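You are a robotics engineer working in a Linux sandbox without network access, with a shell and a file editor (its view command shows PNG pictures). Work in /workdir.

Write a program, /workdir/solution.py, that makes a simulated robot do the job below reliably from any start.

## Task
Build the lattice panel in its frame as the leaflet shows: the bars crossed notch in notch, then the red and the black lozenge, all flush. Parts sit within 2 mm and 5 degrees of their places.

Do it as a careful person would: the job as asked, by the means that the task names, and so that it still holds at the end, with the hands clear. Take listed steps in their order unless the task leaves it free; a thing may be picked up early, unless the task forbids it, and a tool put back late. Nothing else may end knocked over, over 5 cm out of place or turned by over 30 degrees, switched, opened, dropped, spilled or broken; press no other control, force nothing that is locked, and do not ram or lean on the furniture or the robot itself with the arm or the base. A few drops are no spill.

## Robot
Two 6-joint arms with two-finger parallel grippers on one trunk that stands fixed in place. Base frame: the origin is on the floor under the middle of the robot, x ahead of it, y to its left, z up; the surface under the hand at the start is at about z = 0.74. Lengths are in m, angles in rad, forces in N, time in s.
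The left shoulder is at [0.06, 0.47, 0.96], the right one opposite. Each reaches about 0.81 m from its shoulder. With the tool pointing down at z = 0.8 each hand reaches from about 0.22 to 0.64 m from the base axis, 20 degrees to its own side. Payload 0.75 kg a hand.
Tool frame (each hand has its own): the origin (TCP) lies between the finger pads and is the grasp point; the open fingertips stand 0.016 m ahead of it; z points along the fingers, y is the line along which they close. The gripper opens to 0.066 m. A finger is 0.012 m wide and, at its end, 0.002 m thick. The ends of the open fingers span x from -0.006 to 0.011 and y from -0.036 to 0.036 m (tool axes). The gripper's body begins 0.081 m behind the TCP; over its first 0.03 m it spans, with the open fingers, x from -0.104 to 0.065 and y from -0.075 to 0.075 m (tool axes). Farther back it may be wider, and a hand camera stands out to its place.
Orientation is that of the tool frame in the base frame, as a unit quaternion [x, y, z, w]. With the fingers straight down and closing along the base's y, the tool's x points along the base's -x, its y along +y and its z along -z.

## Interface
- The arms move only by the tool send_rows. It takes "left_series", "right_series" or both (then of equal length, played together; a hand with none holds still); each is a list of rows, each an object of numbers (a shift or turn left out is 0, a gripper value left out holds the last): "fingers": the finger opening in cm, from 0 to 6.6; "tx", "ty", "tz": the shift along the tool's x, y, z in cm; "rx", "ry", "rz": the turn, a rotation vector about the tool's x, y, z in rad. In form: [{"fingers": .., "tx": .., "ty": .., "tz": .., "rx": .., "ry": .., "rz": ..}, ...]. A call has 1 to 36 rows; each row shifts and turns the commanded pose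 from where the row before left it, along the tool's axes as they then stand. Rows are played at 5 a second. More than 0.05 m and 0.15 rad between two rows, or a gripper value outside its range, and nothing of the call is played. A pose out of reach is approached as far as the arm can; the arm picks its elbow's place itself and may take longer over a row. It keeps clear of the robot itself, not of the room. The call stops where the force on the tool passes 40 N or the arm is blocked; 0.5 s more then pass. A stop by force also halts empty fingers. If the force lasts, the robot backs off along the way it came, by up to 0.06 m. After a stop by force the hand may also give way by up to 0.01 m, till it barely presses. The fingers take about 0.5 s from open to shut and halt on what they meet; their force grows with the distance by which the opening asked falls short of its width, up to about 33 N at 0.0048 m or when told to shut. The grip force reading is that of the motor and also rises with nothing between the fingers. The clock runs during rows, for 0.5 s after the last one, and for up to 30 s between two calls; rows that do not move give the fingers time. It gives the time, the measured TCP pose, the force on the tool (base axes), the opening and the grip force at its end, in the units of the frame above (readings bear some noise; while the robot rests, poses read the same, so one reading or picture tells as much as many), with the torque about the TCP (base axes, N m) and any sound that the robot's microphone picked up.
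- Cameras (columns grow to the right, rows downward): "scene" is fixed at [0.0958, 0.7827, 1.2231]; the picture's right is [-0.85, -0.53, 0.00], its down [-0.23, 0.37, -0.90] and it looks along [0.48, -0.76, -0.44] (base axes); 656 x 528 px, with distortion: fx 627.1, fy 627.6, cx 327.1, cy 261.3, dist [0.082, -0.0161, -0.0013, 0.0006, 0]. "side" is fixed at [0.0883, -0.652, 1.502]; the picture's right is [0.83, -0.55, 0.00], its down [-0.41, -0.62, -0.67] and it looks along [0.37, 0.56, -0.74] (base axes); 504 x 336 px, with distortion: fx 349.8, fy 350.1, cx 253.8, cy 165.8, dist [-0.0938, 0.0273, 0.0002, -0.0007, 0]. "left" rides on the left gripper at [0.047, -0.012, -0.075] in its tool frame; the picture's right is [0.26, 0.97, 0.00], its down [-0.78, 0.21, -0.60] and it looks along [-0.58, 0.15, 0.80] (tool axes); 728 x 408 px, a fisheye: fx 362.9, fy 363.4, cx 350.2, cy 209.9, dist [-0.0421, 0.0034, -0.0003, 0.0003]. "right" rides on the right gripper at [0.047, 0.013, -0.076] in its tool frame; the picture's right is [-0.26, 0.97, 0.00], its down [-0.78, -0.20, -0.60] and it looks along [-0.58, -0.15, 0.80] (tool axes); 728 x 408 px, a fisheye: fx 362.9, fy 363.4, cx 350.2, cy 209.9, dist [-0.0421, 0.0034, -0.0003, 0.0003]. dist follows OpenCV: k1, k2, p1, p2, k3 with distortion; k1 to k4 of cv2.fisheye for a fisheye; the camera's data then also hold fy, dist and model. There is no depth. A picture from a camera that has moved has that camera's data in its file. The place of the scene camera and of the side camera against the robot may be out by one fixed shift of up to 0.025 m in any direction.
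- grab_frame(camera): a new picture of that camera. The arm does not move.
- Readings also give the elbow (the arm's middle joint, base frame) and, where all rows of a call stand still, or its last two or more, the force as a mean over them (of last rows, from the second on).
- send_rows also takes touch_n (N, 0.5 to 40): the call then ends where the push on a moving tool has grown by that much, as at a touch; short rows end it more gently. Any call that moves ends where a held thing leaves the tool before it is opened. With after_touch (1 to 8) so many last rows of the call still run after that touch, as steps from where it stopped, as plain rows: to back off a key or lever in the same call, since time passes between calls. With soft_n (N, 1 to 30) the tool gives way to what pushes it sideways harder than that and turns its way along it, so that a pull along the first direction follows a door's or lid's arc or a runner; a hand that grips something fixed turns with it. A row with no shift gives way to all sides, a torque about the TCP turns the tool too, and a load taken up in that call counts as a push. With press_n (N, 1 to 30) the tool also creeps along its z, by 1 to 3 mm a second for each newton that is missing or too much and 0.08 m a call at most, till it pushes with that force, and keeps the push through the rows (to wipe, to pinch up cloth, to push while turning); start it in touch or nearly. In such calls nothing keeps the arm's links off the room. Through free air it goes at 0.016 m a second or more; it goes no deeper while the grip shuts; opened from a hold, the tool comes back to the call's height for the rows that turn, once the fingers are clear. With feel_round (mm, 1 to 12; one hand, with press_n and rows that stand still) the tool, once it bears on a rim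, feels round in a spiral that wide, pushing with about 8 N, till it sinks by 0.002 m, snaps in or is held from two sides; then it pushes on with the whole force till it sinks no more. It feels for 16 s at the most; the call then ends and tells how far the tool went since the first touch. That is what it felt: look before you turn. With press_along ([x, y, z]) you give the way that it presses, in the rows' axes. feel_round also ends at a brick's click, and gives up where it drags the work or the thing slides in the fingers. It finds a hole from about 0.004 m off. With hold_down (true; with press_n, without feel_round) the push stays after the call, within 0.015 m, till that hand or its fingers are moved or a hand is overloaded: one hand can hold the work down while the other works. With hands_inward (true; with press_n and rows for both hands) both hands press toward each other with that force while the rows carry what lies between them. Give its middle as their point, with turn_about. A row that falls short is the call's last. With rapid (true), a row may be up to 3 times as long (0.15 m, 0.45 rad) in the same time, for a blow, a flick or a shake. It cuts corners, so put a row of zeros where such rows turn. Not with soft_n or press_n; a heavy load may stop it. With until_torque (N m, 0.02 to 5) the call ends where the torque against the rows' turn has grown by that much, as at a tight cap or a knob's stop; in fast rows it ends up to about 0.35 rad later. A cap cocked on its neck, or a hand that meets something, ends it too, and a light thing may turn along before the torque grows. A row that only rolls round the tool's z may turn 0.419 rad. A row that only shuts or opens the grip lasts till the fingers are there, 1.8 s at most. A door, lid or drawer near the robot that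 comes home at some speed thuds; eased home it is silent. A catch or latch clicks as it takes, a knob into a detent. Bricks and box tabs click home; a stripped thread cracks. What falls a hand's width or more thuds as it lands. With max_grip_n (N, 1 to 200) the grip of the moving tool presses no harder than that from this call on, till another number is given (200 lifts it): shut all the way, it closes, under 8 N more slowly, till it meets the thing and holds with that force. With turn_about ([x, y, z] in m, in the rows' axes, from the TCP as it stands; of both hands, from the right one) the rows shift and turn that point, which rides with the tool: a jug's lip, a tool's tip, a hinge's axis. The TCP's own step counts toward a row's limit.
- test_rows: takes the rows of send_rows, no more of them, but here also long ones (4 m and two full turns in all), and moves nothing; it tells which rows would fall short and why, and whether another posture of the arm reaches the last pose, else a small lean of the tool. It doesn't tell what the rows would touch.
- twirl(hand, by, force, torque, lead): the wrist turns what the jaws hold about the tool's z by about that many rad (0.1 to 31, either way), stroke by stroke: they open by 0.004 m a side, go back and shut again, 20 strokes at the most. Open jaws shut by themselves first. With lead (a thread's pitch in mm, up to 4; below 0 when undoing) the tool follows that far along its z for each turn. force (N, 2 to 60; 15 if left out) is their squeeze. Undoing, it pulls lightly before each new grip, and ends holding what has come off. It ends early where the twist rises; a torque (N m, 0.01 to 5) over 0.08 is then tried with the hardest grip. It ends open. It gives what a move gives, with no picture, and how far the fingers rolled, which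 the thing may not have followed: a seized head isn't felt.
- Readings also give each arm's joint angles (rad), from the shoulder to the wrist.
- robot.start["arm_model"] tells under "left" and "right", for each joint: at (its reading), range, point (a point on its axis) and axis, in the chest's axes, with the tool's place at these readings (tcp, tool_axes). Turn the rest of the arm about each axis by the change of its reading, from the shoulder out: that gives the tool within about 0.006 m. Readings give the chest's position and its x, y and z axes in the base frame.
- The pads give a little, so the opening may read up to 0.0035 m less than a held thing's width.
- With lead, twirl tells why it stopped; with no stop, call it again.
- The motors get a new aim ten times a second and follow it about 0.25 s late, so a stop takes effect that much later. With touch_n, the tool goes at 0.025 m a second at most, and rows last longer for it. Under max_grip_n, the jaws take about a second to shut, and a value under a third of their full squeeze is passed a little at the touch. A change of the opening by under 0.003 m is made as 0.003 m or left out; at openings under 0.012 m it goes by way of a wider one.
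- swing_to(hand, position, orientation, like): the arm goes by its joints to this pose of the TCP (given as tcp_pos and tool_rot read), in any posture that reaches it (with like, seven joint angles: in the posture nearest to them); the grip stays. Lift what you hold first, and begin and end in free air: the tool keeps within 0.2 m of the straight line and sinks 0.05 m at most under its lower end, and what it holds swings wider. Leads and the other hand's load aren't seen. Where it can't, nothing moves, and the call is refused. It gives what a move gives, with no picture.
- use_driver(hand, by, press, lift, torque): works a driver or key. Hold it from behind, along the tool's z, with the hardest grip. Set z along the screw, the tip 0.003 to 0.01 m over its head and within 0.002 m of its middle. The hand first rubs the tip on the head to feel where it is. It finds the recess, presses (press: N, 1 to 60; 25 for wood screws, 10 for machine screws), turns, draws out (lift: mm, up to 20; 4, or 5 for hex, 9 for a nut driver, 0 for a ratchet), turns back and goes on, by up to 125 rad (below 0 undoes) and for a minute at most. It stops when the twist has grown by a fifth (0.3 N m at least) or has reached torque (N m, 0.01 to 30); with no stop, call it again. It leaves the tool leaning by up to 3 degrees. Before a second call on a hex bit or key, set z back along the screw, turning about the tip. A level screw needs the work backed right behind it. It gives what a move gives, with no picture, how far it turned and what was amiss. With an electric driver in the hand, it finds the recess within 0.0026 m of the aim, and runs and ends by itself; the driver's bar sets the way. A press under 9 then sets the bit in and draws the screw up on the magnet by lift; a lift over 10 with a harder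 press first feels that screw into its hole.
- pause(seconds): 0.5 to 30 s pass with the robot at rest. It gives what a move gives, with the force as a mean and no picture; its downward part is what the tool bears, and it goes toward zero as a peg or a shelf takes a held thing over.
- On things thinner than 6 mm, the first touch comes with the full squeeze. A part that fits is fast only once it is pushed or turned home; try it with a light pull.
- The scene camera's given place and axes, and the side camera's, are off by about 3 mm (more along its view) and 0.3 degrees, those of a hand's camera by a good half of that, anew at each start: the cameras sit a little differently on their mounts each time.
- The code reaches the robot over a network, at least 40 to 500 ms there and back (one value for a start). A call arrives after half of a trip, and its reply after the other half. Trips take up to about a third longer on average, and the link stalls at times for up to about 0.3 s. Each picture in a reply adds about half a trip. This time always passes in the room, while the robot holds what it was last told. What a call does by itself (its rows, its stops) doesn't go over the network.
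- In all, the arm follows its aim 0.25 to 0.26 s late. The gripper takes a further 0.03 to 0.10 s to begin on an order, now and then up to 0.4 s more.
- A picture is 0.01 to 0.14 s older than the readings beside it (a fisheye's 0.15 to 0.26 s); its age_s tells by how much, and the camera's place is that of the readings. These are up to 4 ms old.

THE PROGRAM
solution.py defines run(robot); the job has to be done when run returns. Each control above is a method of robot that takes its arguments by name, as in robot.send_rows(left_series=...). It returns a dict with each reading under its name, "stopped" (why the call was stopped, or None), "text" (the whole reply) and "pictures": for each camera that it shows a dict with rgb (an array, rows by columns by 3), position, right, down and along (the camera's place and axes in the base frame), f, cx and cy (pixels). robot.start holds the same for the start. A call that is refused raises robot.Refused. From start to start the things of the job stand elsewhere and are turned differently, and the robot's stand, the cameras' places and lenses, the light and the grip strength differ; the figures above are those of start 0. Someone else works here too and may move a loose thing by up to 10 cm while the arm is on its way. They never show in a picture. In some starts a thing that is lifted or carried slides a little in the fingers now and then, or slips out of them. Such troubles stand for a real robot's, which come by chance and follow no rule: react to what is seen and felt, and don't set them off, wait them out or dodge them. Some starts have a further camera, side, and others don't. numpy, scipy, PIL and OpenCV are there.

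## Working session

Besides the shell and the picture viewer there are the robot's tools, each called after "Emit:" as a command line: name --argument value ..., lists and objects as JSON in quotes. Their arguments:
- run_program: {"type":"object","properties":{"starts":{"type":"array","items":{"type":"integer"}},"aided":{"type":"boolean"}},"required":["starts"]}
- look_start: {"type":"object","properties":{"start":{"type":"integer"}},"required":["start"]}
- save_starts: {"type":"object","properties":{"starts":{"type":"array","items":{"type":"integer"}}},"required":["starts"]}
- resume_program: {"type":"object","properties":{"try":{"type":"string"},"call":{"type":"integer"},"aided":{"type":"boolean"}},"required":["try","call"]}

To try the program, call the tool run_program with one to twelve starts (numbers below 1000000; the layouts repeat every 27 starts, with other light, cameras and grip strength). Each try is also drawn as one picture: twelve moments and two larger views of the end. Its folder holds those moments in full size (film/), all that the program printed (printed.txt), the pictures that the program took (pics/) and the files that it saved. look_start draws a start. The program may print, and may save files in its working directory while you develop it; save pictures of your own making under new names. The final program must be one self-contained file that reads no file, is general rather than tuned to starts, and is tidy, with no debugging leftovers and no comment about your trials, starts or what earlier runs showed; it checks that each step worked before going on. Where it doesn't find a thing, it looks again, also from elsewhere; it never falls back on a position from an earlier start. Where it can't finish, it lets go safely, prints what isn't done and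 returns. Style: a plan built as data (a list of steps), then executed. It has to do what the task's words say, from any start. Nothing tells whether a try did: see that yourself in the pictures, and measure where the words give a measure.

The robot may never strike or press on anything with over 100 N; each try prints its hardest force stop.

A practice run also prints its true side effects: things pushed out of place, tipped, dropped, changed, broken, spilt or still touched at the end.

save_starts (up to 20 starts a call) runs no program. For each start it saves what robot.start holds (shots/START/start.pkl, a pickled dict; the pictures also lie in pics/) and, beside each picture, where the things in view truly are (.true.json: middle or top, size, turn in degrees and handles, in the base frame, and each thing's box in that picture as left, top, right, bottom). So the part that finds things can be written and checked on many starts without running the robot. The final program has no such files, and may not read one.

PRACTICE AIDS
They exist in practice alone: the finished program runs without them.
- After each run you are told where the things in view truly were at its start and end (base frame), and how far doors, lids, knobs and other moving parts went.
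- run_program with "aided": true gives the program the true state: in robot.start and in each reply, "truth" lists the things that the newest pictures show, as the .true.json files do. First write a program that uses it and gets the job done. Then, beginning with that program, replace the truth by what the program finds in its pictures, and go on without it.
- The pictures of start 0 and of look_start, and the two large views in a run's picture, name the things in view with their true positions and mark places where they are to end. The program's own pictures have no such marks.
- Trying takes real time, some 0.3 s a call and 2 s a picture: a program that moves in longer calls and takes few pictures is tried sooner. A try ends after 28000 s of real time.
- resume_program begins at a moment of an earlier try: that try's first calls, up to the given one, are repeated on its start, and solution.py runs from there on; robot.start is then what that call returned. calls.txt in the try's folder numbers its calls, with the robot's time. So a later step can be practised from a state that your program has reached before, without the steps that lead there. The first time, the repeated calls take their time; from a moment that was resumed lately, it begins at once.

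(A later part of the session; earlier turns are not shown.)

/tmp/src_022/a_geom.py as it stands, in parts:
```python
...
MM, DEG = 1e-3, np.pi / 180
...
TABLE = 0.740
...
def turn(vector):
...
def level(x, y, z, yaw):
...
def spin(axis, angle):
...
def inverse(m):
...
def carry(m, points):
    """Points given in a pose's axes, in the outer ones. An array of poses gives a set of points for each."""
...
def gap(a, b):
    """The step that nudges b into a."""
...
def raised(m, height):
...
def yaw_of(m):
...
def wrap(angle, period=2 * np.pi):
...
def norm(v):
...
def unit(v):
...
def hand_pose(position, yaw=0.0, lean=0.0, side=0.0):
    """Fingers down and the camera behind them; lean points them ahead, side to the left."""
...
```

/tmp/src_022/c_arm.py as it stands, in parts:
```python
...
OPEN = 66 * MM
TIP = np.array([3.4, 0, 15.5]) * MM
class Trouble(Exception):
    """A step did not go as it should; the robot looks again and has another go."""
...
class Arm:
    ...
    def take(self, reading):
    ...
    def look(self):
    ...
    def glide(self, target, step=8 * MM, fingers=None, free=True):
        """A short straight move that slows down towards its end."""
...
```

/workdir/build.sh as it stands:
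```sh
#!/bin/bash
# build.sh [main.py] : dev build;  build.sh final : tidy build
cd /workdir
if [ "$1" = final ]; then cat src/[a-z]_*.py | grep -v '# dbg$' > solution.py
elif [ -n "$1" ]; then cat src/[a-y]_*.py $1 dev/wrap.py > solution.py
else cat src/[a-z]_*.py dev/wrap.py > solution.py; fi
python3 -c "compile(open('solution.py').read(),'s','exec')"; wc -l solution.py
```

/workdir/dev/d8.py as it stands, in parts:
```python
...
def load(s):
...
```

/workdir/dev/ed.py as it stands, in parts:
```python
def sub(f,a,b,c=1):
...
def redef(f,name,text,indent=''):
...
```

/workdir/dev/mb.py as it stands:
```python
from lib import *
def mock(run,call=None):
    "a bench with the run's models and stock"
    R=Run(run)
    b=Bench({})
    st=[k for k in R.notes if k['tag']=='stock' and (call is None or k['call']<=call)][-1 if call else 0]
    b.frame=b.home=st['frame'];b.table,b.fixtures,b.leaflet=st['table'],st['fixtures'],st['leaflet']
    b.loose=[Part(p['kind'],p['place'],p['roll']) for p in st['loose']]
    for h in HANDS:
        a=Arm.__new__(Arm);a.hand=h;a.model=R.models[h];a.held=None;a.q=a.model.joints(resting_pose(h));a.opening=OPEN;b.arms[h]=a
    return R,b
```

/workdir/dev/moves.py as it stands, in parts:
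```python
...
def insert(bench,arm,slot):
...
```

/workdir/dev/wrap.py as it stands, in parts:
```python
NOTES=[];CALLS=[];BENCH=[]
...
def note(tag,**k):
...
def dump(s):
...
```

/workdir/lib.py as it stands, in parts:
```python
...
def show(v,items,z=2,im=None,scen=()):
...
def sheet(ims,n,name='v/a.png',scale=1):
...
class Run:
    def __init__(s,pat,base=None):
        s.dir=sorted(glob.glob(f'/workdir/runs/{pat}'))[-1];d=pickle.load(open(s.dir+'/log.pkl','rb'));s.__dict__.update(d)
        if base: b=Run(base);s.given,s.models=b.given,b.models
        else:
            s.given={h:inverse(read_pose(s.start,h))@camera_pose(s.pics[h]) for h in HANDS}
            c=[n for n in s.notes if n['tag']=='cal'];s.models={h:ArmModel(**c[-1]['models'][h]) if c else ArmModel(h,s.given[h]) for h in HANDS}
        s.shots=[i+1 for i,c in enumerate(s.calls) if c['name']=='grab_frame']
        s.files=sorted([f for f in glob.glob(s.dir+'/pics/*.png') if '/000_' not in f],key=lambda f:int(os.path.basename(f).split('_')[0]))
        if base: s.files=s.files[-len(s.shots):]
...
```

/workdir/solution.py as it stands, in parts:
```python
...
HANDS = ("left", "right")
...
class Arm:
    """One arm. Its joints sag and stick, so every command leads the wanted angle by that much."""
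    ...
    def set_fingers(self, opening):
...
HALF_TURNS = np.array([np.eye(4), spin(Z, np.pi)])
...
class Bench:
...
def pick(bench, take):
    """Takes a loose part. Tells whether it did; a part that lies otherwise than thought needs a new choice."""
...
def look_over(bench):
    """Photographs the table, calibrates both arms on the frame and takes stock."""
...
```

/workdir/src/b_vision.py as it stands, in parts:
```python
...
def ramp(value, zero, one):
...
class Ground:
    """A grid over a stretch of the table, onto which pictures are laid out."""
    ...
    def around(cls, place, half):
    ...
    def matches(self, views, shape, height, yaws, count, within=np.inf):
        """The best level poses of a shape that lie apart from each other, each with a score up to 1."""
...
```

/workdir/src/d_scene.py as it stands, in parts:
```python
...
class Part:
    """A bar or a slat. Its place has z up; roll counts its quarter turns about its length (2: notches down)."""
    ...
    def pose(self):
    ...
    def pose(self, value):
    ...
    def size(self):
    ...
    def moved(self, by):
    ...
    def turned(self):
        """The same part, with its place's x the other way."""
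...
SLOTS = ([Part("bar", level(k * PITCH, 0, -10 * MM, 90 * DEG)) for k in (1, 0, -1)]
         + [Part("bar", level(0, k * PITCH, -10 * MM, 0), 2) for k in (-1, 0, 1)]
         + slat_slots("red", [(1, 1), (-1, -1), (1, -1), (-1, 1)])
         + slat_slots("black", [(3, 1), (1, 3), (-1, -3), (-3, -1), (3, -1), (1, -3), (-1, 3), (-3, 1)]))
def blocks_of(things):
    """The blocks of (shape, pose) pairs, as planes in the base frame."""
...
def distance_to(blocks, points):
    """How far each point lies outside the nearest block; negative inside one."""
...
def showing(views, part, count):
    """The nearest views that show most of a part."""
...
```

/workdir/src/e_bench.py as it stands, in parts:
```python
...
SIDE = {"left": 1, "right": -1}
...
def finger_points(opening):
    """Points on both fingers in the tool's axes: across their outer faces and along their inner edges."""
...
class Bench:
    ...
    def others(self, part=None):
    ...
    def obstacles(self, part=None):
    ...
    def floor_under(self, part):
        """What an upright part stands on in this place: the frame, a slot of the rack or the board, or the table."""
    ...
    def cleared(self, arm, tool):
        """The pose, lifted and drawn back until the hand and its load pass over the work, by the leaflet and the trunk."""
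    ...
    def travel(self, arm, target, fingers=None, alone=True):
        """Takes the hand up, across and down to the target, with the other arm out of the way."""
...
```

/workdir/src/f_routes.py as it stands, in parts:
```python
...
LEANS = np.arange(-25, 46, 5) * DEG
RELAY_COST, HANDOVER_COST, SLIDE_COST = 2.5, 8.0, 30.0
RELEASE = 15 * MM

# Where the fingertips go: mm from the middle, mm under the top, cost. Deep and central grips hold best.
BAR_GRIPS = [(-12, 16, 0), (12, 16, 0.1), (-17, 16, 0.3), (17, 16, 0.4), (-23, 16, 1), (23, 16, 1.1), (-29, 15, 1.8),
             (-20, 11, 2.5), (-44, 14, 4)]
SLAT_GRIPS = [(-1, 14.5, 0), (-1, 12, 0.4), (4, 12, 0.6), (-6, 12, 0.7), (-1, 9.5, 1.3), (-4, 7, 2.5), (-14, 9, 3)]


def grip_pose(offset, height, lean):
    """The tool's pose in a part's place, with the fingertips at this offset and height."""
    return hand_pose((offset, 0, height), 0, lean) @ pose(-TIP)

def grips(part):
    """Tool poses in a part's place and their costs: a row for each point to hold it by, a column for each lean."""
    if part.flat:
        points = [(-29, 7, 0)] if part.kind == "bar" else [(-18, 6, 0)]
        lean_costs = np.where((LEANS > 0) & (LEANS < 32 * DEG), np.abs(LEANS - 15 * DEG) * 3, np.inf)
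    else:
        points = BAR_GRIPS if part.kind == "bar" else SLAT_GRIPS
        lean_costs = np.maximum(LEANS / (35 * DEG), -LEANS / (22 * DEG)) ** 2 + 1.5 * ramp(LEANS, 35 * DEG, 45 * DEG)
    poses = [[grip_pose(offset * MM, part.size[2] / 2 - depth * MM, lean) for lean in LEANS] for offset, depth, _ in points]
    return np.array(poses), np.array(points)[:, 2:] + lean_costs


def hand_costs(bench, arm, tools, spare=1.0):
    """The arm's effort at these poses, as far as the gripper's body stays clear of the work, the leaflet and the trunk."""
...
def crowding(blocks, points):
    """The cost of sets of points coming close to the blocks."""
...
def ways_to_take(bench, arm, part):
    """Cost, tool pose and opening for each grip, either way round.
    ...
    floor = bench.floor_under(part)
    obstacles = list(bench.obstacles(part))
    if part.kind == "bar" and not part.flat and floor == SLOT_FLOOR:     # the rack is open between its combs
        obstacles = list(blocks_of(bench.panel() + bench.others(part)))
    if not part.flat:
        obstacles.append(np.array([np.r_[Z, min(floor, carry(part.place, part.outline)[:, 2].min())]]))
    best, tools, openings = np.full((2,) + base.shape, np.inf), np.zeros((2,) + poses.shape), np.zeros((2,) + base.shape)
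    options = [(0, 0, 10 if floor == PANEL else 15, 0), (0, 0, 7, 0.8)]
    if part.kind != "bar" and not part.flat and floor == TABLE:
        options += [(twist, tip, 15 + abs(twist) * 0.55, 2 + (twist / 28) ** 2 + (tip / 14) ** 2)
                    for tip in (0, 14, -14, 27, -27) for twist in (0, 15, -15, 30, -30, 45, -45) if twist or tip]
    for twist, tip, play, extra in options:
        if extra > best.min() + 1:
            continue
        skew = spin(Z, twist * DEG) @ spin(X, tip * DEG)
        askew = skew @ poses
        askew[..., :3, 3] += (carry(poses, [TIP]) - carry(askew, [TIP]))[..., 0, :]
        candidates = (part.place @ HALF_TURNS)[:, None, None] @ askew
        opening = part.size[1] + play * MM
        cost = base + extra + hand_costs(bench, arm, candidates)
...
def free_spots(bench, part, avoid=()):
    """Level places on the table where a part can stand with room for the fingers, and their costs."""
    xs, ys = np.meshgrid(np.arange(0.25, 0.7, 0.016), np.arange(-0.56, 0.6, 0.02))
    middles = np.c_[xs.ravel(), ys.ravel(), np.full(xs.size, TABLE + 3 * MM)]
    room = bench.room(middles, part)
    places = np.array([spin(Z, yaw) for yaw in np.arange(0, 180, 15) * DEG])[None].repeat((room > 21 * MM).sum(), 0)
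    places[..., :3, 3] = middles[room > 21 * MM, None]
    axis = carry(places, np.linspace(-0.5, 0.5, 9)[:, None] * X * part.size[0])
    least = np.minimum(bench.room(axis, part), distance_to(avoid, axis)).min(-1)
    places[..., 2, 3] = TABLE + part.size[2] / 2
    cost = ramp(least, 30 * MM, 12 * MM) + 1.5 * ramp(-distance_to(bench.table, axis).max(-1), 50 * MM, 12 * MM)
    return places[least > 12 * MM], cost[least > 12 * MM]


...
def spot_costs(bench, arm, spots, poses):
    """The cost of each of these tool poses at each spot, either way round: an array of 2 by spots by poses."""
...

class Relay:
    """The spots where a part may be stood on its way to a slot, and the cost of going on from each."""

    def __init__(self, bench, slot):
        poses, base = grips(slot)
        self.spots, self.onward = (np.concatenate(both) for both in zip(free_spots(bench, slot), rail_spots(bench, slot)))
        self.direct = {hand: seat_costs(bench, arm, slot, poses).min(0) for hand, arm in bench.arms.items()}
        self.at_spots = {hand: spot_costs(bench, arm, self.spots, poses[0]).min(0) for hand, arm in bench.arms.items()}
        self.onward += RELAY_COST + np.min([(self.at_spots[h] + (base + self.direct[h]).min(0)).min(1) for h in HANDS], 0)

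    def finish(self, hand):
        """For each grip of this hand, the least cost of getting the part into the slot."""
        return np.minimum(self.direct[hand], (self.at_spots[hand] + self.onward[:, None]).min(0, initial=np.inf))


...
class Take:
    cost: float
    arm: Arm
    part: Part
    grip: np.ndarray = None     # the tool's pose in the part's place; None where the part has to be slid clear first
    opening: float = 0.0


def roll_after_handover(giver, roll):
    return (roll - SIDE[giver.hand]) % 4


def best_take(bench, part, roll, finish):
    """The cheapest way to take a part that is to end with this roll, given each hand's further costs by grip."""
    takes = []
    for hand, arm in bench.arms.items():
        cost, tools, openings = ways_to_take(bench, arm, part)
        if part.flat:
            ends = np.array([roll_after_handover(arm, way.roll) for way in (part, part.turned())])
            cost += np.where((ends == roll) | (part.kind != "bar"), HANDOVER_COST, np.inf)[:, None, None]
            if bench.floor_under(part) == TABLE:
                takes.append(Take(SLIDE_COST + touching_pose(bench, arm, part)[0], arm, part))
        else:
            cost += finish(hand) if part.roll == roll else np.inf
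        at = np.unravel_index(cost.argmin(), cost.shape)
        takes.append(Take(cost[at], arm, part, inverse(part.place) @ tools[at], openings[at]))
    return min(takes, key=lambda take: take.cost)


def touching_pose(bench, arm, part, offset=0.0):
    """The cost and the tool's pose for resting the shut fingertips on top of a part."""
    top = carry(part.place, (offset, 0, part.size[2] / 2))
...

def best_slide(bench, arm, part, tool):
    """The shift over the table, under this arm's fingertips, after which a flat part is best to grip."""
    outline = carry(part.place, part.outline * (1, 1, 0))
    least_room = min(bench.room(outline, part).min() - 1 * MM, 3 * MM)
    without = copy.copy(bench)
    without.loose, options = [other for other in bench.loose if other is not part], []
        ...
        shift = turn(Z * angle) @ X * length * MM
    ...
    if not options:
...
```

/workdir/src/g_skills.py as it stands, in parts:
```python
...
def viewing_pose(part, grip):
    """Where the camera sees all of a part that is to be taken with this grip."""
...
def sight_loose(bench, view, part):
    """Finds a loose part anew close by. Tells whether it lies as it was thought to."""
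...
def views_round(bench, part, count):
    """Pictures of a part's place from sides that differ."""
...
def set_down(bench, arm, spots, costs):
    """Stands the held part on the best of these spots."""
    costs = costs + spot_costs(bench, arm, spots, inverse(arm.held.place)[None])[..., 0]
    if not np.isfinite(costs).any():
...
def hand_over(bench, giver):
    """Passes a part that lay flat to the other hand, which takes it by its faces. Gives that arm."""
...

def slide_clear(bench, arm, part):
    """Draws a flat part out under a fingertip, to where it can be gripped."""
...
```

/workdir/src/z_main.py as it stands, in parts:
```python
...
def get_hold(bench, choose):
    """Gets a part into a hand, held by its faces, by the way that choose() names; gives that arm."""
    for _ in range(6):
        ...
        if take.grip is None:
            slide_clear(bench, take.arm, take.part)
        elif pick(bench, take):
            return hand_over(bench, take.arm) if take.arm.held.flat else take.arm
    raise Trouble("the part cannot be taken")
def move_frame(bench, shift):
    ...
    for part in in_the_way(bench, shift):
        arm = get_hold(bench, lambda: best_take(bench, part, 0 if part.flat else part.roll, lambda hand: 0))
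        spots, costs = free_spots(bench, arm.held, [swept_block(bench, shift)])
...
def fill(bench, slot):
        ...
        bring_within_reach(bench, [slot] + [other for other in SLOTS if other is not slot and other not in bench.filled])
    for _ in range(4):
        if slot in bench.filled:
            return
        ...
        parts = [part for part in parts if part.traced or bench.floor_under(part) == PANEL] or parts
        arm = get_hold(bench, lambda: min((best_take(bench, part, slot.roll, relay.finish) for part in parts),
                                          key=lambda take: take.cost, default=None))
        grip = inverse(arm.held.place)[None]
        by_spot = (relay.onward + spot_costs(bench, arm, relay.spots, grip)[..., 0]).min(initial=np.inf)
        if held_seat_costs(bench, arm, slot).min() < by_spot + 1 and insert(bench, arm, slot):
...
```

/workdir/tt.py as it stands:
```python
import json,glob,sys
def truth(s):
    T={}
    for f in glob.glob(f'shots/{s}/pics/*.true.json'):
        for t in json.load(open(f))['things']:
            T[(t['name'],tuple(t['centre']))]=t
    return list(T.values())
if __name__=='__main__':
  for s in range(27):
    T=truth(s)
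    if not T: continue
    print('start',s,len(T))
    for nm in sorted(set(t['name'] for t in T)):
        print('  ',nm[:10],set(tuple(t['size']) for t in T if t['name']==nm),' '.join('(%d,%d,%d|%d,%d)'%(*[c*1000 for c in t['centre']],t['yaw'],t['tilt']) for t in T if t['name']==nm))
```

View /workdir/v/a.png

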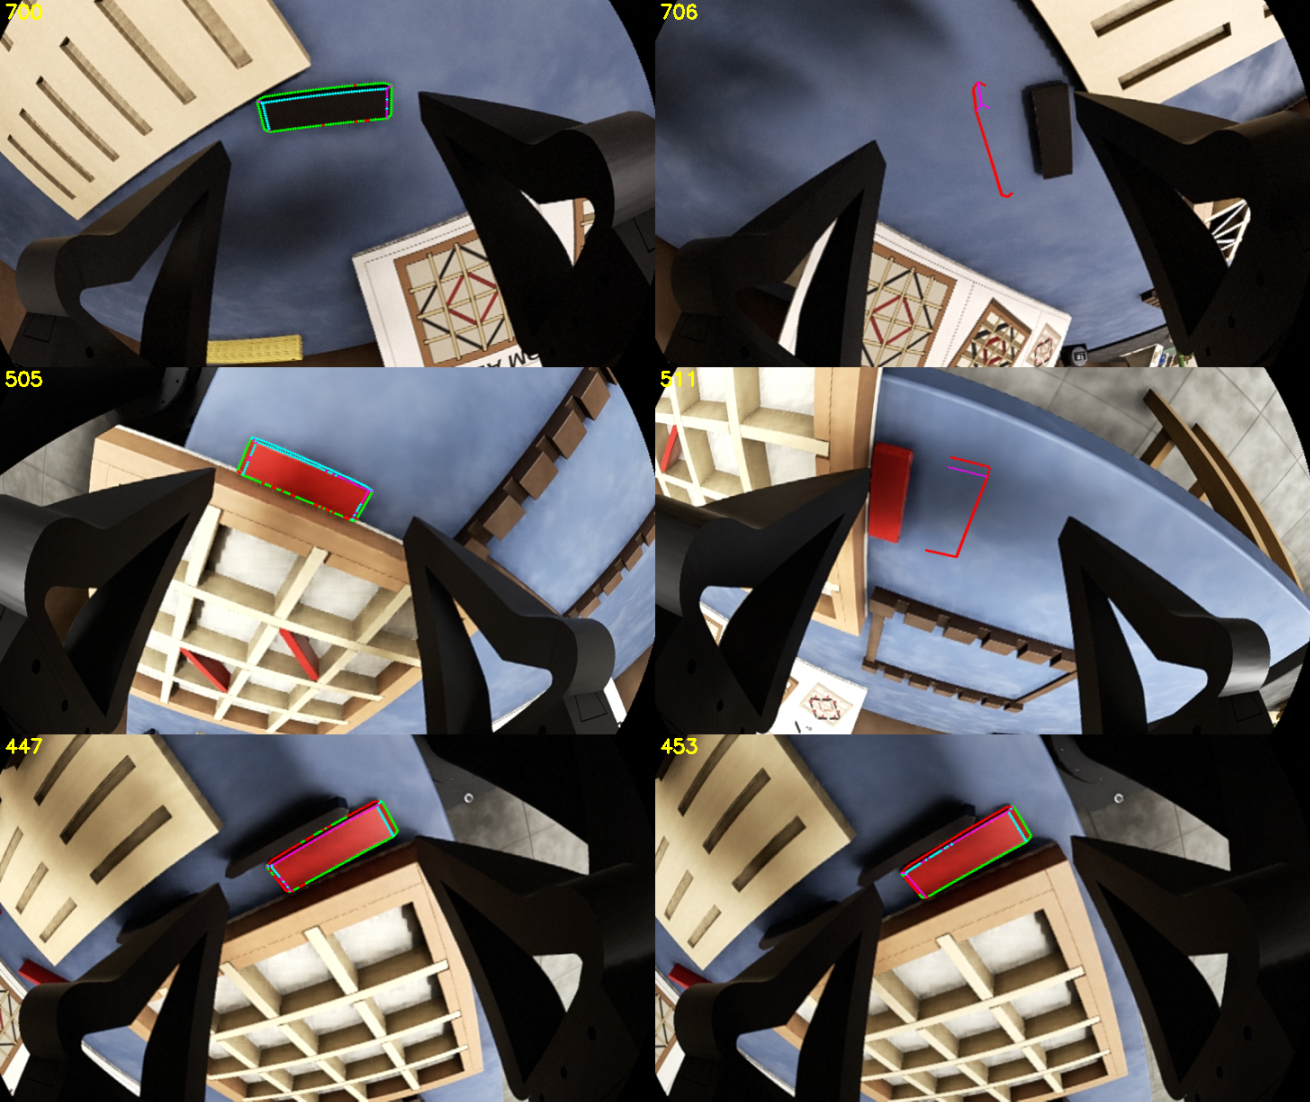

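```bash
cd /workdir && cp -r src /tmp/src_024 && cat > /tmp/e2.py <<'EOF'
import sys; sys.path.insert(0,'dev')
from ed import *
sub('f','''RELAY_COST, HANDOVER_COST, SLIDE_COST = 2.5, 8.0, 30.0''','''RELAY_COST, HANDOVER_COST, PUSH_COST = 2.5, 8.0, 30.0''')
sub('f','''(-4, 7, 2.5), (-14, 9, 3)]
''','''(-4, 7, 2.5), (-14, 9, 3)]
# On a part that lies flat, the first grip leaves room for the other hand to take it over.
FLAT_BAR_GRIPS = [(-29, 7, 0), (29, 7, 0), (-14, 7, 0), (14, 7, 0)]
FLAT_SLAT_GRIPS = [(-18, 6, 0), (-8, 6, 0), (4, 6, 0), (16, 6, 0.2), (-27, 6, 1.5), (26, 6, 1.5)]
''')
redef('f','grips','''
def grips(part):
    """Tool poses in a part's place and their costs: a row for each point to hold it by, a column for each lean."""
    points = ((SLAT_GRIPS, FLAT_SLAT_GRIPS), (BAR_GRIPS, FLAT_BAR_GRIPS))[part.kind == "bar"][part.flat]
    lean_costs = np.maximum(LEANS / (35 * DEG), -LEANS / (22 * DEG)) ** 2 + 1.5 * ramp(LEANS, 35 * DEG, 45 * DEG)
    poses = [[grip_pose(offset * MM, part.size[2] / 2 - depth * MM, lean) for lean in LEANS] for offset, depth, _ in points]
    return np.array(poses), np.array(points)[:, 2:] + lean_costs
''')
sub('f','''    places = np.array([spin(Z, yaw) for yaw in np.arange(0, 180, 15) * DEG])[None].repeat((room > 21 * MM).sum(), 0)
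    places[..., :3, 3] = middles[room > 21 * MM, None]
    axis = carry(places, np.linspace(-0.5, 0.5, 9)[:, None] * X * part.size[0])
    least = np.minimum(bench.room(axis, part), distance_to(avoid, axis)).min(-1)
    places[..., 2, 3] = TABLE + part.size[2] / 2
    cost = ramp(least, 30 * MM, 12 * MM) + 1.5 * ramp(-distance_to(bench.table, axis).max(-1), 50 * MM, 12 * MM)
    return places[least > 12 * MM], cost[least > 12 * MM]''','''    middles = middles[bench.room(middles, part) > 17.5 * MM + part.size[1] / 2]
    places = np.array([spin(Z, yaw) for yaw in np.arange(0, 180, 15) * DEG])[None].repeat(len(middles), 0)
    places[..., :3, 3] = middles[:, None]
    axis = carry(places, np.linspace(-0.5, 0.5, 9)[:, None] * X * part.size[0])
    room = np.minimum(bench.room(axis, part), distance_to(avoid, axis)).min(-1) - part.size[1] / 2
    places[..., 2, 3] = TABLE + part.size[2] / 2
    cost = ramp(room, 26.5 * MM, 8.5 * MM) + 1.5 * ramp(-distance_to(bench.table, axis).max(-1), 50 * MM, 12 * MM)
    return places[room > 8.5 * MM], cost[room > 8.5 * MM]''')
sub('f','''    room = bench.room(middles, part)
    middles = middles''','''    middles = middles''')
sub('f','''class Relay:''','''def roll_after_handover(giver, roll):
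    return (roll - SIDE[giver.hand]) % 4


def passing_costs(arm, part, poses, slot):
    """The cost of passing a flat part that is held in these tool poses to the other hand, the right way up for the slot."""
    shift = carry(poses, [TIP])[..., 0, 0] - carry(grips(part)[0][0, 0], TIP)[0]
    lean = np.arctan2(poses[..., 0, 2], -poses[..., 2, 2]) - 17.5 * DEG
    right_way_up = Part(part.kind, part.place, roll_after_handover(arm, part.roll)).roll == slot.roll
    return np.where((np.abs(shift) < 6 * MM) & (np.abs(lean) < 16 * DEG) & right_way_up, HANDOVER_COST + 3 * np.abs(lean), np.inf)


def laying_spots(bench, part, slot):
    """Places where a flat part can be laid, and the cost of going on from each, either way round."""
    spots, costs = free_spots(bench, part)
    poses, onward = grips(part)[0][0], []
    for arm in bench.arms.values():
        reach = spot_costs(bench, arm, spots, poses)
        onward += [reach + passing_costs(arm, part, poses, slot), reach[::-1] + passing_costs(arm, part.turned(), poses, slot)]
    return spots, costs + np.min(onward, (0, 3))


class Relay:''')
sub('f','''        poses, base = grips(slot)
        self.spots, self.onward =''','''        self.slot, (poses, base) = slot, grips(slot)
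        self.spots, self.onward =''')
redef('f','finish','''
    def finish(self, arm, part):
        """For each grip of this arm, the least cost of getting the part into the slot."""
        if part.flat:
            passing = [passing_costs(arm, way, grips(part)[0], self.slot) for way in (part, part.turned())]
            return np.minimum(passing, HANDOVER_COST + 2 * RELAY_COST)
        return np.minimum(self.direct[arm.hand], (self.at_spots[arm.hand] + self.onward[:, None]).min(0, initial=np.inf))
''','    ')
sub('f','''def roll_after_handover(giver, roll):
    return (roll - SIDE[giver.hand]) % 4


def best_take''','''def best_take''')
redef('f','best_take','''
def best_take(bench, part, finish=lambda arm, part: 0):
    """The cheapest way to take a part, given the further costs by arm and grip."""
    takes = []
    for arm in bench.arms.values():
        cost, tools, openings = ways_to_take(bench, arm, part)
        cost += finish(arm, part)
        at = np.unravel_index(cost.argmin(), cost.shape)
        takes.append(Take(cost[at], arm, part, inverse(part.place) @ tools[at], openings[at]))
        if part.flat and bench.floor_under(part) == TABLE:
            takes.append(Take(PUSH_COST + touching_pose(bench, arm, part)[0], arm, part))
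    return min(takes, key=lambda take: take.cost)
''')
sub('z','''    """Gets a part into a hand, held by its faces, by the way that choose() names; gives that arm."""''','''    """Gets a part into a hand by the way that choose() names; gives that arm."""''')
sub('z','''            return hand_over(bench, take.arm) if take.arm.held.flat else take.arm''','''            return take.arm''')
sub('z','''best_take(bench, part, 0 if part.flat else part.roll, lambda hand: 0))''','''best_take(bench, part))''')
sub('z','''        arm = get_hold(bench, lambda: min((best_take(bench, part, slot.roll, relay.finish) for part in parts),
                                          key=lambda take: take.cost, default=None))
''','''        arm = get_hold(bench, lambda: min((best_take(bench, part, relay.finish) for part in parts),
                                          key=lambda take: take.cost, default=None))
''')
EOF
python3 /tmp/e2.py && ./build.sh && cat > dev/o2.py <<'EOF'
from lib import *
from mb import mock
import collections
seen={}
for d in sorted(glob.glob('runs/0[12][0-9]_start*')):
    if os.path.exists(d+'/log.pkl'):
        k=int(d.split('start')[1])%27
        try:
            if any(n['tag']=='stock' for n in pickle.load(open(d+'/log.pkl','rb'))['notes']) and any(n['tag']=='cal' for n in pickle.load(open(d+'/log.pkl','rb'))['notes']): seen[k]=os.path.basename(d)
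        except Exception as e: pass
print(sorted(seen));pickle.dump(seen,open('v/seen.pkl','wb'))
cnt=collections.Counter();bad=[]
for k,run in sorted(seen.items()):
    R,b=mock(run)
    for p in list(b.loose):
        if p.kind=='bar' or b.floor_under(p)!=TABLE: continue
        q=Part(p.kind,level(*p.place[:2,3],TABLE+3.5*MM,yaw_of(p.place)),1);i=b.loose.index(p);b.loose[i]=q
        slot=SLOTS[6];best=[np.inf,np.inf]
        for arm in b.arms.values():
            c=ways_to_take(b,arm,q)[0];ps=np.array([passing_costs(arm,w,grips(q)[0],slot) for w in(q,q.turned())])
            best=np.minimum(best,[(c+ps).min(),c.min()])
        r='pass' if np.isfinite(best[0]) else 'lay' if np.isfinite(best[1]) else 'none';cnt[r]+=1
        if p.flat: print('natural',k,r,best.round(1))
        if r=='none': bad.append((k,*(q.place[:2,3]/MM).round(),round(wrap(yaw_of(q.place),np.pi)/DEG)))
        b.loose[i]=p
print(cnt);print([tuple(int(x) for x in t) for t in bad])
EOF
./r dev/o2.py
```

```text
2110 solution.py
[0, 1, 2, 3, 4, 5, 6, 7, 8, 9, 10, 11, 12, 13, 14, 15, 16, 17, 18, 19, 20, 21, 22, 23, 24, 25, 26]
natural 14 lay [inf 0.4]
natural 16 pass [9.  0.1]
natural 18 pass [8.5 0. ]
natural 19 pass [9.8 1.4]
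natural 20 pass [9.1 0.8]
natural 21 pass [10.5  1.2]
natural 22 none [inf inf]
Counter({'pass': 213, 'none': 21, 'lay': 12})
[(1, 692, -153, 64), (3, 712, -213, -48), (5, 578, -202, -89), (5, 605, -54, -40), (6, 692, -371, -59), (7, 652, -181, -89), (9, 594, -110, -45), (11, 453, -378, 11), (11, 671, -160, 88), (12, 748, -302, -28), (17, 605, -142, -53), (17, 573, -307, 89), (19, 744, -341, -32), (20, 667, -194, 76), (21, 407, -185, -3), (22, 644, -187, -68), (22, 446, -277, 0), (24, 538, -233, 3), (26, 737, -282, 69), (26, 716, -389, -65), (26, 786, -395, 37)]
```

```bash
cd /workdir && cat > /tmp/e3.py <<'EOF'
import sys; sys.path.insert(0,'dev')
from ed import *
sub('f','''    if part.kind != "bar" and not part.flat and floor == TABLE:
        options += [(twist, tip, 15 + abs(twist) * 0.55, 2 + (twist / 28) ** 2 + (tip / 14) ** 2)
                    for tip in (0, 14, -14, 27, -27) for twist in (0, 15, -15, 30, -30, 45, -45) if twist or tip]
''','''    if part.kind != "bar" and floor == TABLE:
        options += [(twist, tip, 15 + abs(twist) * 0.55, 2 + (twist / 28) ** 2 + (tip / 14) ** 2)
                    for tip in ((0,) if part.flat else (0, 14, -14, 27, -27))
                    for twist in (0, 15, -15, 30, -30, 45, -45) if twist or tip]
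''')
redef('f','best_slide','''
def best_push(bench, part):
    """The arm, its first pose and its shift for pushing a flat part over the table to where it is best to grip."""
    outline = carry(part.place, part.outline * (1, 1, 0))
    least_room = min(bench.room(outline, part).min() - 1 * MM, 3 * MM)
    without = copy.copy(bench)
    without.loose, options = [other for other in bench.loose if other is not part], []
    for inward in (X, Y, -X, -Y):
        behind = carry(part.place, -inward * (part.size / 2 + RUN_UP))
        tools, cost = fingertips_on(np.r_[behind[:2], TABLE + 0.5 * MM])
        ahead = part.place[:3, :3] @ inward
        cost += 3 * (tools[:, :3, 0] @ ahead) ** 2 + crowding(bench.obstacles(), carry(tools, finger_points(0)))
        tools, cost = tools[np.isfinite(cost)], cost[np.isfinite(cost)]
        for length, swerve in itertools.product((25, 50, 90), (0, 20, -20)):
            shift = turn(Z * swerve * DEG) @ ahead * length * MM
            path = np.linspace(0.1, 1, 10)[:, None, None] * shift
            if len(tools) and bench.room(outline + path, part).min() > least_room:
                grip = min(ways_to_take(without, taker, part.moved(pose(shift)))[0].min() for taker in bench.arms.values())
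                total = cost + min(grip, 15 - 0.04 * length) + 0.02 * length + abs(swerve) / 20
                total += np.max([crowding(without.obstacles(), carry(tools, finger_points(0)) + step) for step in path[::3]], 0)
                for arm in bench.arms.values():
                    totals = total + hand_costs(bench, arm, tools) + hand_costs(bench, arm, pose(shift) @ tools)
                    options.append((totals.min(), arm, tools[totals.argmin()], shift))
    cost, arm, tool, shift = min(options, key=lambda option: option[0], default=[np.inf] * 4)
    if not np.isfinite(cost):
        raise Trouble("a flat part is hemmed in")
    return arm, tool, shift
''')
redef('f','touching_pose','''
def fingertips_on(point):
    """Tool poses in which the shut fingertips rest on a point, and their costs."""
    options = list(itertools.product(np.arange(-120, 121, 15) * DEG, np.arange(-20, 51, 10) * DEG))
    tools = np.array([hand_pose(point, yaw, lean) @ pose(-TIP) for yaw, lean in options])
    tools[:, 2, 3] += point[2] - carry(tools, finger_points(0))[..., 2].min(1)
    return tools, np.abs(np.array(options)[:, 1] - 2 * DEG) * 2


def touching_pose(bench, arm, part, offset=0.0):
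    """The cost and the tool's pose for resting the shut fingertips on top of a part."""
    tools, cost = fingertips_on(carry(part.place, (offset, 0, part.size[2] / 2)))
    cost += hand_costs(bench, arm, tools) + 0.3 * np.abs(tools[:, :3, 0] @ part.place[:3, 0])
    cost += crowding(blocks_of(bench.others(part)), carry(tools, finger_points(0)))
    return cost.min(), tools[cost.argmin()]
''')
sub('f','''RELEASE = 15 * MM
''','''RELEASE, RUN_UP = 15 * MM, 8 * MM
''')
sub('f','''    grip: np.ndarray = None     # the tool's pose in the part's place; None where the part has to be slid clear first''','''    grip: np.ndarray = None     # the tool's pose in the part's place; None where the part has to be pushed clear first''')
sub('f','''            takes.append(Take(PUSH_COST + touching_pose(bench, arm, part)[0], arm, part))''','''            takes.append(Take(PUSH_COST, arm, part))''')
redef('g','slide_clear','''
def push_clear(bench, part):
    """Pushes a flat part with the shut fingers to where it can be gripped."""
    arm, tool, _ = best_push(bench, part)
    bench.travel(arm, viewing_pose(part, inverse(part.place) @ tool), OPEN)
    sight_loose(bench, arm.look(), part)
    chosen, tool, shift = best_push(bench, part)
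    note("slide", shift=shift/MM, place=part.place, tool=tool)  # dbg
    bench.travel(chosen, bench.cleared(chosen, tool), 0)
    chosen.glide(tool, 6 * MM)
    chosen.glide(pose(shift) @ tool, 5 * MM, free=False)
    part.place = pose(shift - unit(shift) * RUN_UP * 0.7) @ part.place
    chosen.glide(raised(pose(-3 * MM * unit(shift)) @ chosen.tool, 25 * MM), 6 * MM)
    relocate(bench, part)


def relocate(bench, part):
    """Finds where a part has come to lie on the table after it was pushed or turned."""
    view, = views_round(bench, part, 1)
    ground = Ground.around(part.place, part.size[0] / 2 + 0.07)
    rough = ground.matches([view], part.shape, TABLE + part.size[2], yaw_of(part.place) + np.arange(-60, 61, 3) * DEG, 1, 40 * MM)[0][1]
    note("relocated", step=gap(rough, part.place) / MM, yaw=wrap(yaw_of(rough) - yaw_of(part.place)) / DEG)  # dbg
    part.place = level(*rough[:2, 3], part.place[2, 3], yaw_of(rough))
''')
sub('z','''            slide_clear(bench, take.arm, take.part)''','''            push_clear(bench, take.part)''')
sub('z','''    for _ in range(4):
        if slot in bench.filled:''','''    for _ in range(5):
        if slot in bench.filled:''')
sub('z','''        grip = inverse(arm.held.place)[None]
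''','''        if arm.held.flat:
            if not np.isfinite(passing_costs(arm, arm.held, inverse(arm.held.place)[None], slot)[0]):
                set_down(bench, arm, *laying_spots(bench, arm.held, slot))
                continue
            arm = hand_over(bench, arm)
        grip = inverse(arm.held.place)[None]
''')
sub('g','''    costs = costs + spot_costs(bench, arm, spots, inverse(arm.held.place)[None])[..., 0]''','''    costs = costs + spot_costs(bench, arm, spots, inverse(arm.held.place)[None])[..., 0]''')
sub('f','''    return spots, costs + np.min(onward, (0, 3))''','''    return spots, costs + np.min(onward, (0, 3)) + 1.5 * norm(spots[:, :2, 3] - part.place[:2, 3])''')
sub('z','''*laying_spots(bench, arm.held, slot))''','''*laying_spots(bench, arm.held.moved(arm.tool), slot))''')
EOF
python3 /tmp/e3.py && ./build.sh && ./r dev/o2.py; cat dev/rs.py; cat dev/x4.py | head -40
```

```text
2139 solution.py
[0, 1, 2, 3, 4, 5, 6, 7, 8, 9, 10, 11, 12, 13, 14, 15, 16, 17, 18, 19, 20, 21, 22, 23, 24, 25, 26]
natural 14 lay [inf 0.4]
natural 16 pass [9.  0.1]
natural 18 pass [8.5 0. ]
natural 19 pass [9.8 1.4]
natural 20 pass [9.1 0.8]
natural 21 pass [10.5  1.2]
natural 22 none [inf inf]
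Counter({'pass': 222, 'lay': 19, 'none': 5})
[(5, 578, -202, -89), (17, 573, -307, 89), (21, 407, -185, -3), (22, 446, -277, 0), (24, 538, -233, 3)]
from lib import *
import base64
# rs.py RUN CALL main.py [z]: builds solution.py with STATE = the bench at that call
R=Run(sys.argv[1]);c=int(sys.argv[2]);N=[n for n in R.notes if n['call']<=c]
S=[n['state'] for n in N if n['call']==c and 'state' in n]
if S: S=S[-1]
else:
    last=lambda tag:[n for n in N if n['tag']==tag][-1]
    ins=last('insert');st=last('stock');arms={}
    for h in HANDS:
        f=[n for n in N if n['tag']=='follow' and n['hand']==h][-1]
        o=[k['out'] for k in R.calls[:c] if h+'_grip_width' in k.get('out',{})][-1]
        slot=SLOTS[ins['slot']]
        arms[h]=('arm',dict(hand=h,q=f['got'],opening=o[h+'_grip_width'],stopped=None,aim=forward(h,f['wanted']+f['lead']),given_mount=R.given[h],model=('model',vars(R.models[h])),lead_error=np.zeros((2,6)),
            held=('part',slot.kind,ins['held'],slot.roll) if h==ins['hand'] and ins['call']==c else None))
    fr=last('frame')['pose'] if [n for n in N if n['tag']=='frame'] else last('cal')['frame']
    S=dict(arms=arms,frame=level(*fr[:2,3],PANEL,yaw_of(fr)),home=last('cal')['frame'],filled=[('slot',k) for k in range(ins['slot'])],fixtures=st['fixtures'],leaflet=st['leaflet'],table=st['table'])
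open('dev/res.py','w').write('\nSTATE=%r\n'%base64.b64encode(pickle.dumps(S))+(open('src/z_main.py').read() if 'z' in sys.argv[4:] else '')+open(sys.argv[3]).read())
os.system('./build.sh dev/res.py')
def survey(robot):
    arms={h:Arm(robot,h) for h in HANDS};V=[]
    for h in ('right','left'): arms[h].jump(resting_pose(h))
    for h in HANDS:
        a=arms[h];own=take_views(a,TABLE_VIEWS);a.model.cast=colour_cast(own);V+=[v.calibrate(a.model) for v in own]
        V+=take_views(a,FRAME_VIEWS,find_frame(V)[1][:2,3]);a.travel(resting_pose(h))
    M,F,S=calibrate(V,{h:arms[h].model for h in HANDS})
    for h in HANDS: arms[h].model=M[h]
    note('cal',models={h:vars(M[h]) for h in M},frame=F)
    return arms,F,V
def run(robot): survey(robot)
```

```bash
cd /workdir && ls -d runs/*_start22 runs/*_start49 2>/dev/null; python3 dev/h1.py '02*_start22' -a | grep -n "SLIDE\|OFFERED"; python3 dev/h1.py '01*_start22' -a | grep "SLIDE\|OFFERED"; cat > dev/o3.py <<'EOF'
from lib import *
from mb import mock
seen=pickle.load(open('v/seen.pkl','rb'));R,b=mock(seen[22]);print(seen[22])
p=[p for p in b.loose if p.flat][0];print(p.place[:3,3],b.floor_under(p))
V=[R.view(k) for k in R.shots[:20]];V=showing(V,p,2)
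sheet([show(v,[(p.shape,p.pose)],1) for v in V],2,scale=.9)
import time;t=time.time();arm,tool,shift=best_push(b,p);print(arm.hand,carry(tool,TIP)/MM,tool[:3,:3].round(2),shift/MM,time.time()-t)
EOF
./r dev/o3.py
```

```text
runs/007_start22
runs/009_start22
runs/011_start22
runs/019_start22
runs/020_start22
19:  512: 83 SLIDE Pr-18/10 65 h94 h87 OFFERED h84(0,-3|-3) I17 h3 22 11 -5 [74 0.1 0.1] DRAG
020_start22
[ 0.45 -0.28  0.74] 0.74
right [ 403.   -276.7   741.35] [[-0.   -1.    0.  ]
 [-0.98  0.    0.17]
 [-0.17  0.   -0.98]] [ 47.   -17.07   0.03] 0.6383087635040283Traceback (most recent call last):
  File "/workdir/dev/h1.py", line 5, in <module>
    R=Run(os.path.basename(d));out=[]
  File "/workdir/lib.py", line 29, in __init__
    s.given={h:inverse(read_pose(s.start,h))@camera_pose(s.pics[h]) for h in HANDS}
                                                         ~~~~~~^^^
KeyError: 'left'
```

View /workdir/v/a.png

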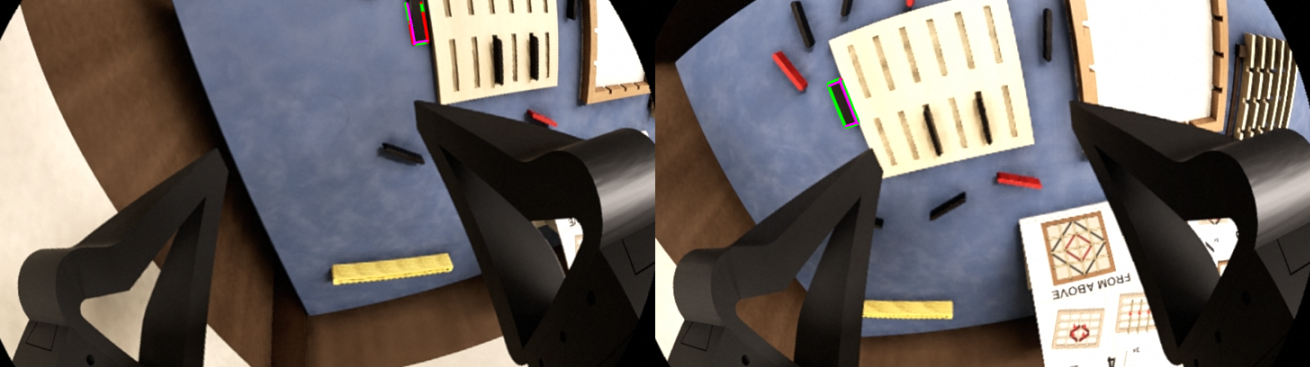

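```bash
cd /workdir && cat > dev/x5.py <<'EOF'

def run(robot):
    bench = Bench({hand: Arm(robot, hand) for hand in HANDS})
    look_over(bench)
    part=[p for p in bench.loose if p.flat][0]
    arm=get_hold(bench,lambda:best_take(bench,part))
    for twist,lean,row in ((30,15,2),(-45,15,1),(45,45,2),(-30,45,1),(60,30,2),(-60,45,0),(15,30,2),(-45,35,3)):
        poses=grips(part)[0];g=poses[row,list((LEANS/DEG).round()).index(lean)]
        a=spin(Z,twist*DEG)@g;a[:3,3]+=carry(g,TIP)-carry(a,TIP)
        if arm.held:
            spots,costs=free_spots(bench,arm.held)
            costs=3*costs+spot_costs(bench,arm,spots,a[None])[...,0].min(0)+2*norm(spots[:,:2,3]-arm.tool[:2,3])
            part=set_down(bench,arm,spots,costs)
        c=[hand_costs(bench,arm,(part.place@H@a)[None])[0] for H in HALF_TURNS]
        if not np.isfinite(min(c)): print('skip',twist,lean);continue
        take=Take(0,arm,part,HALF_TURNS[int(np.argmin(c))]@a,min(OPEN,(19/np.cos(twist*DEG)+(10+lean/4)*np.tan(abs(twist)*DEG)+12)*MM))
        try:
            for _ in range(3):
                if pick(bench,take): break
            print(twist,lean,'held %.1f'%(arm.opening/MM),[round(n['support'],2) for n in NOTES if n['tag']=='held'][-1])
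        except Trouble as t:
            print(twist,lean,t,'%.1f'%(arm.opening/MM))
            arm.held=None;arm.set_fingers(OPEN);arm.glide(raised(arm.tool,30*MM))
            if part not in bench.loose: bench.loose.append(part)
            bench.misses=[];relocate(bench,part);print([n['yaw'] for n in NOTES if n['tag']=='relocated'][-1])
EOF
cat src/[a-z]_*.py dev/x5.py dev/wrap.py > solution.py
```

```text
(no output)
```

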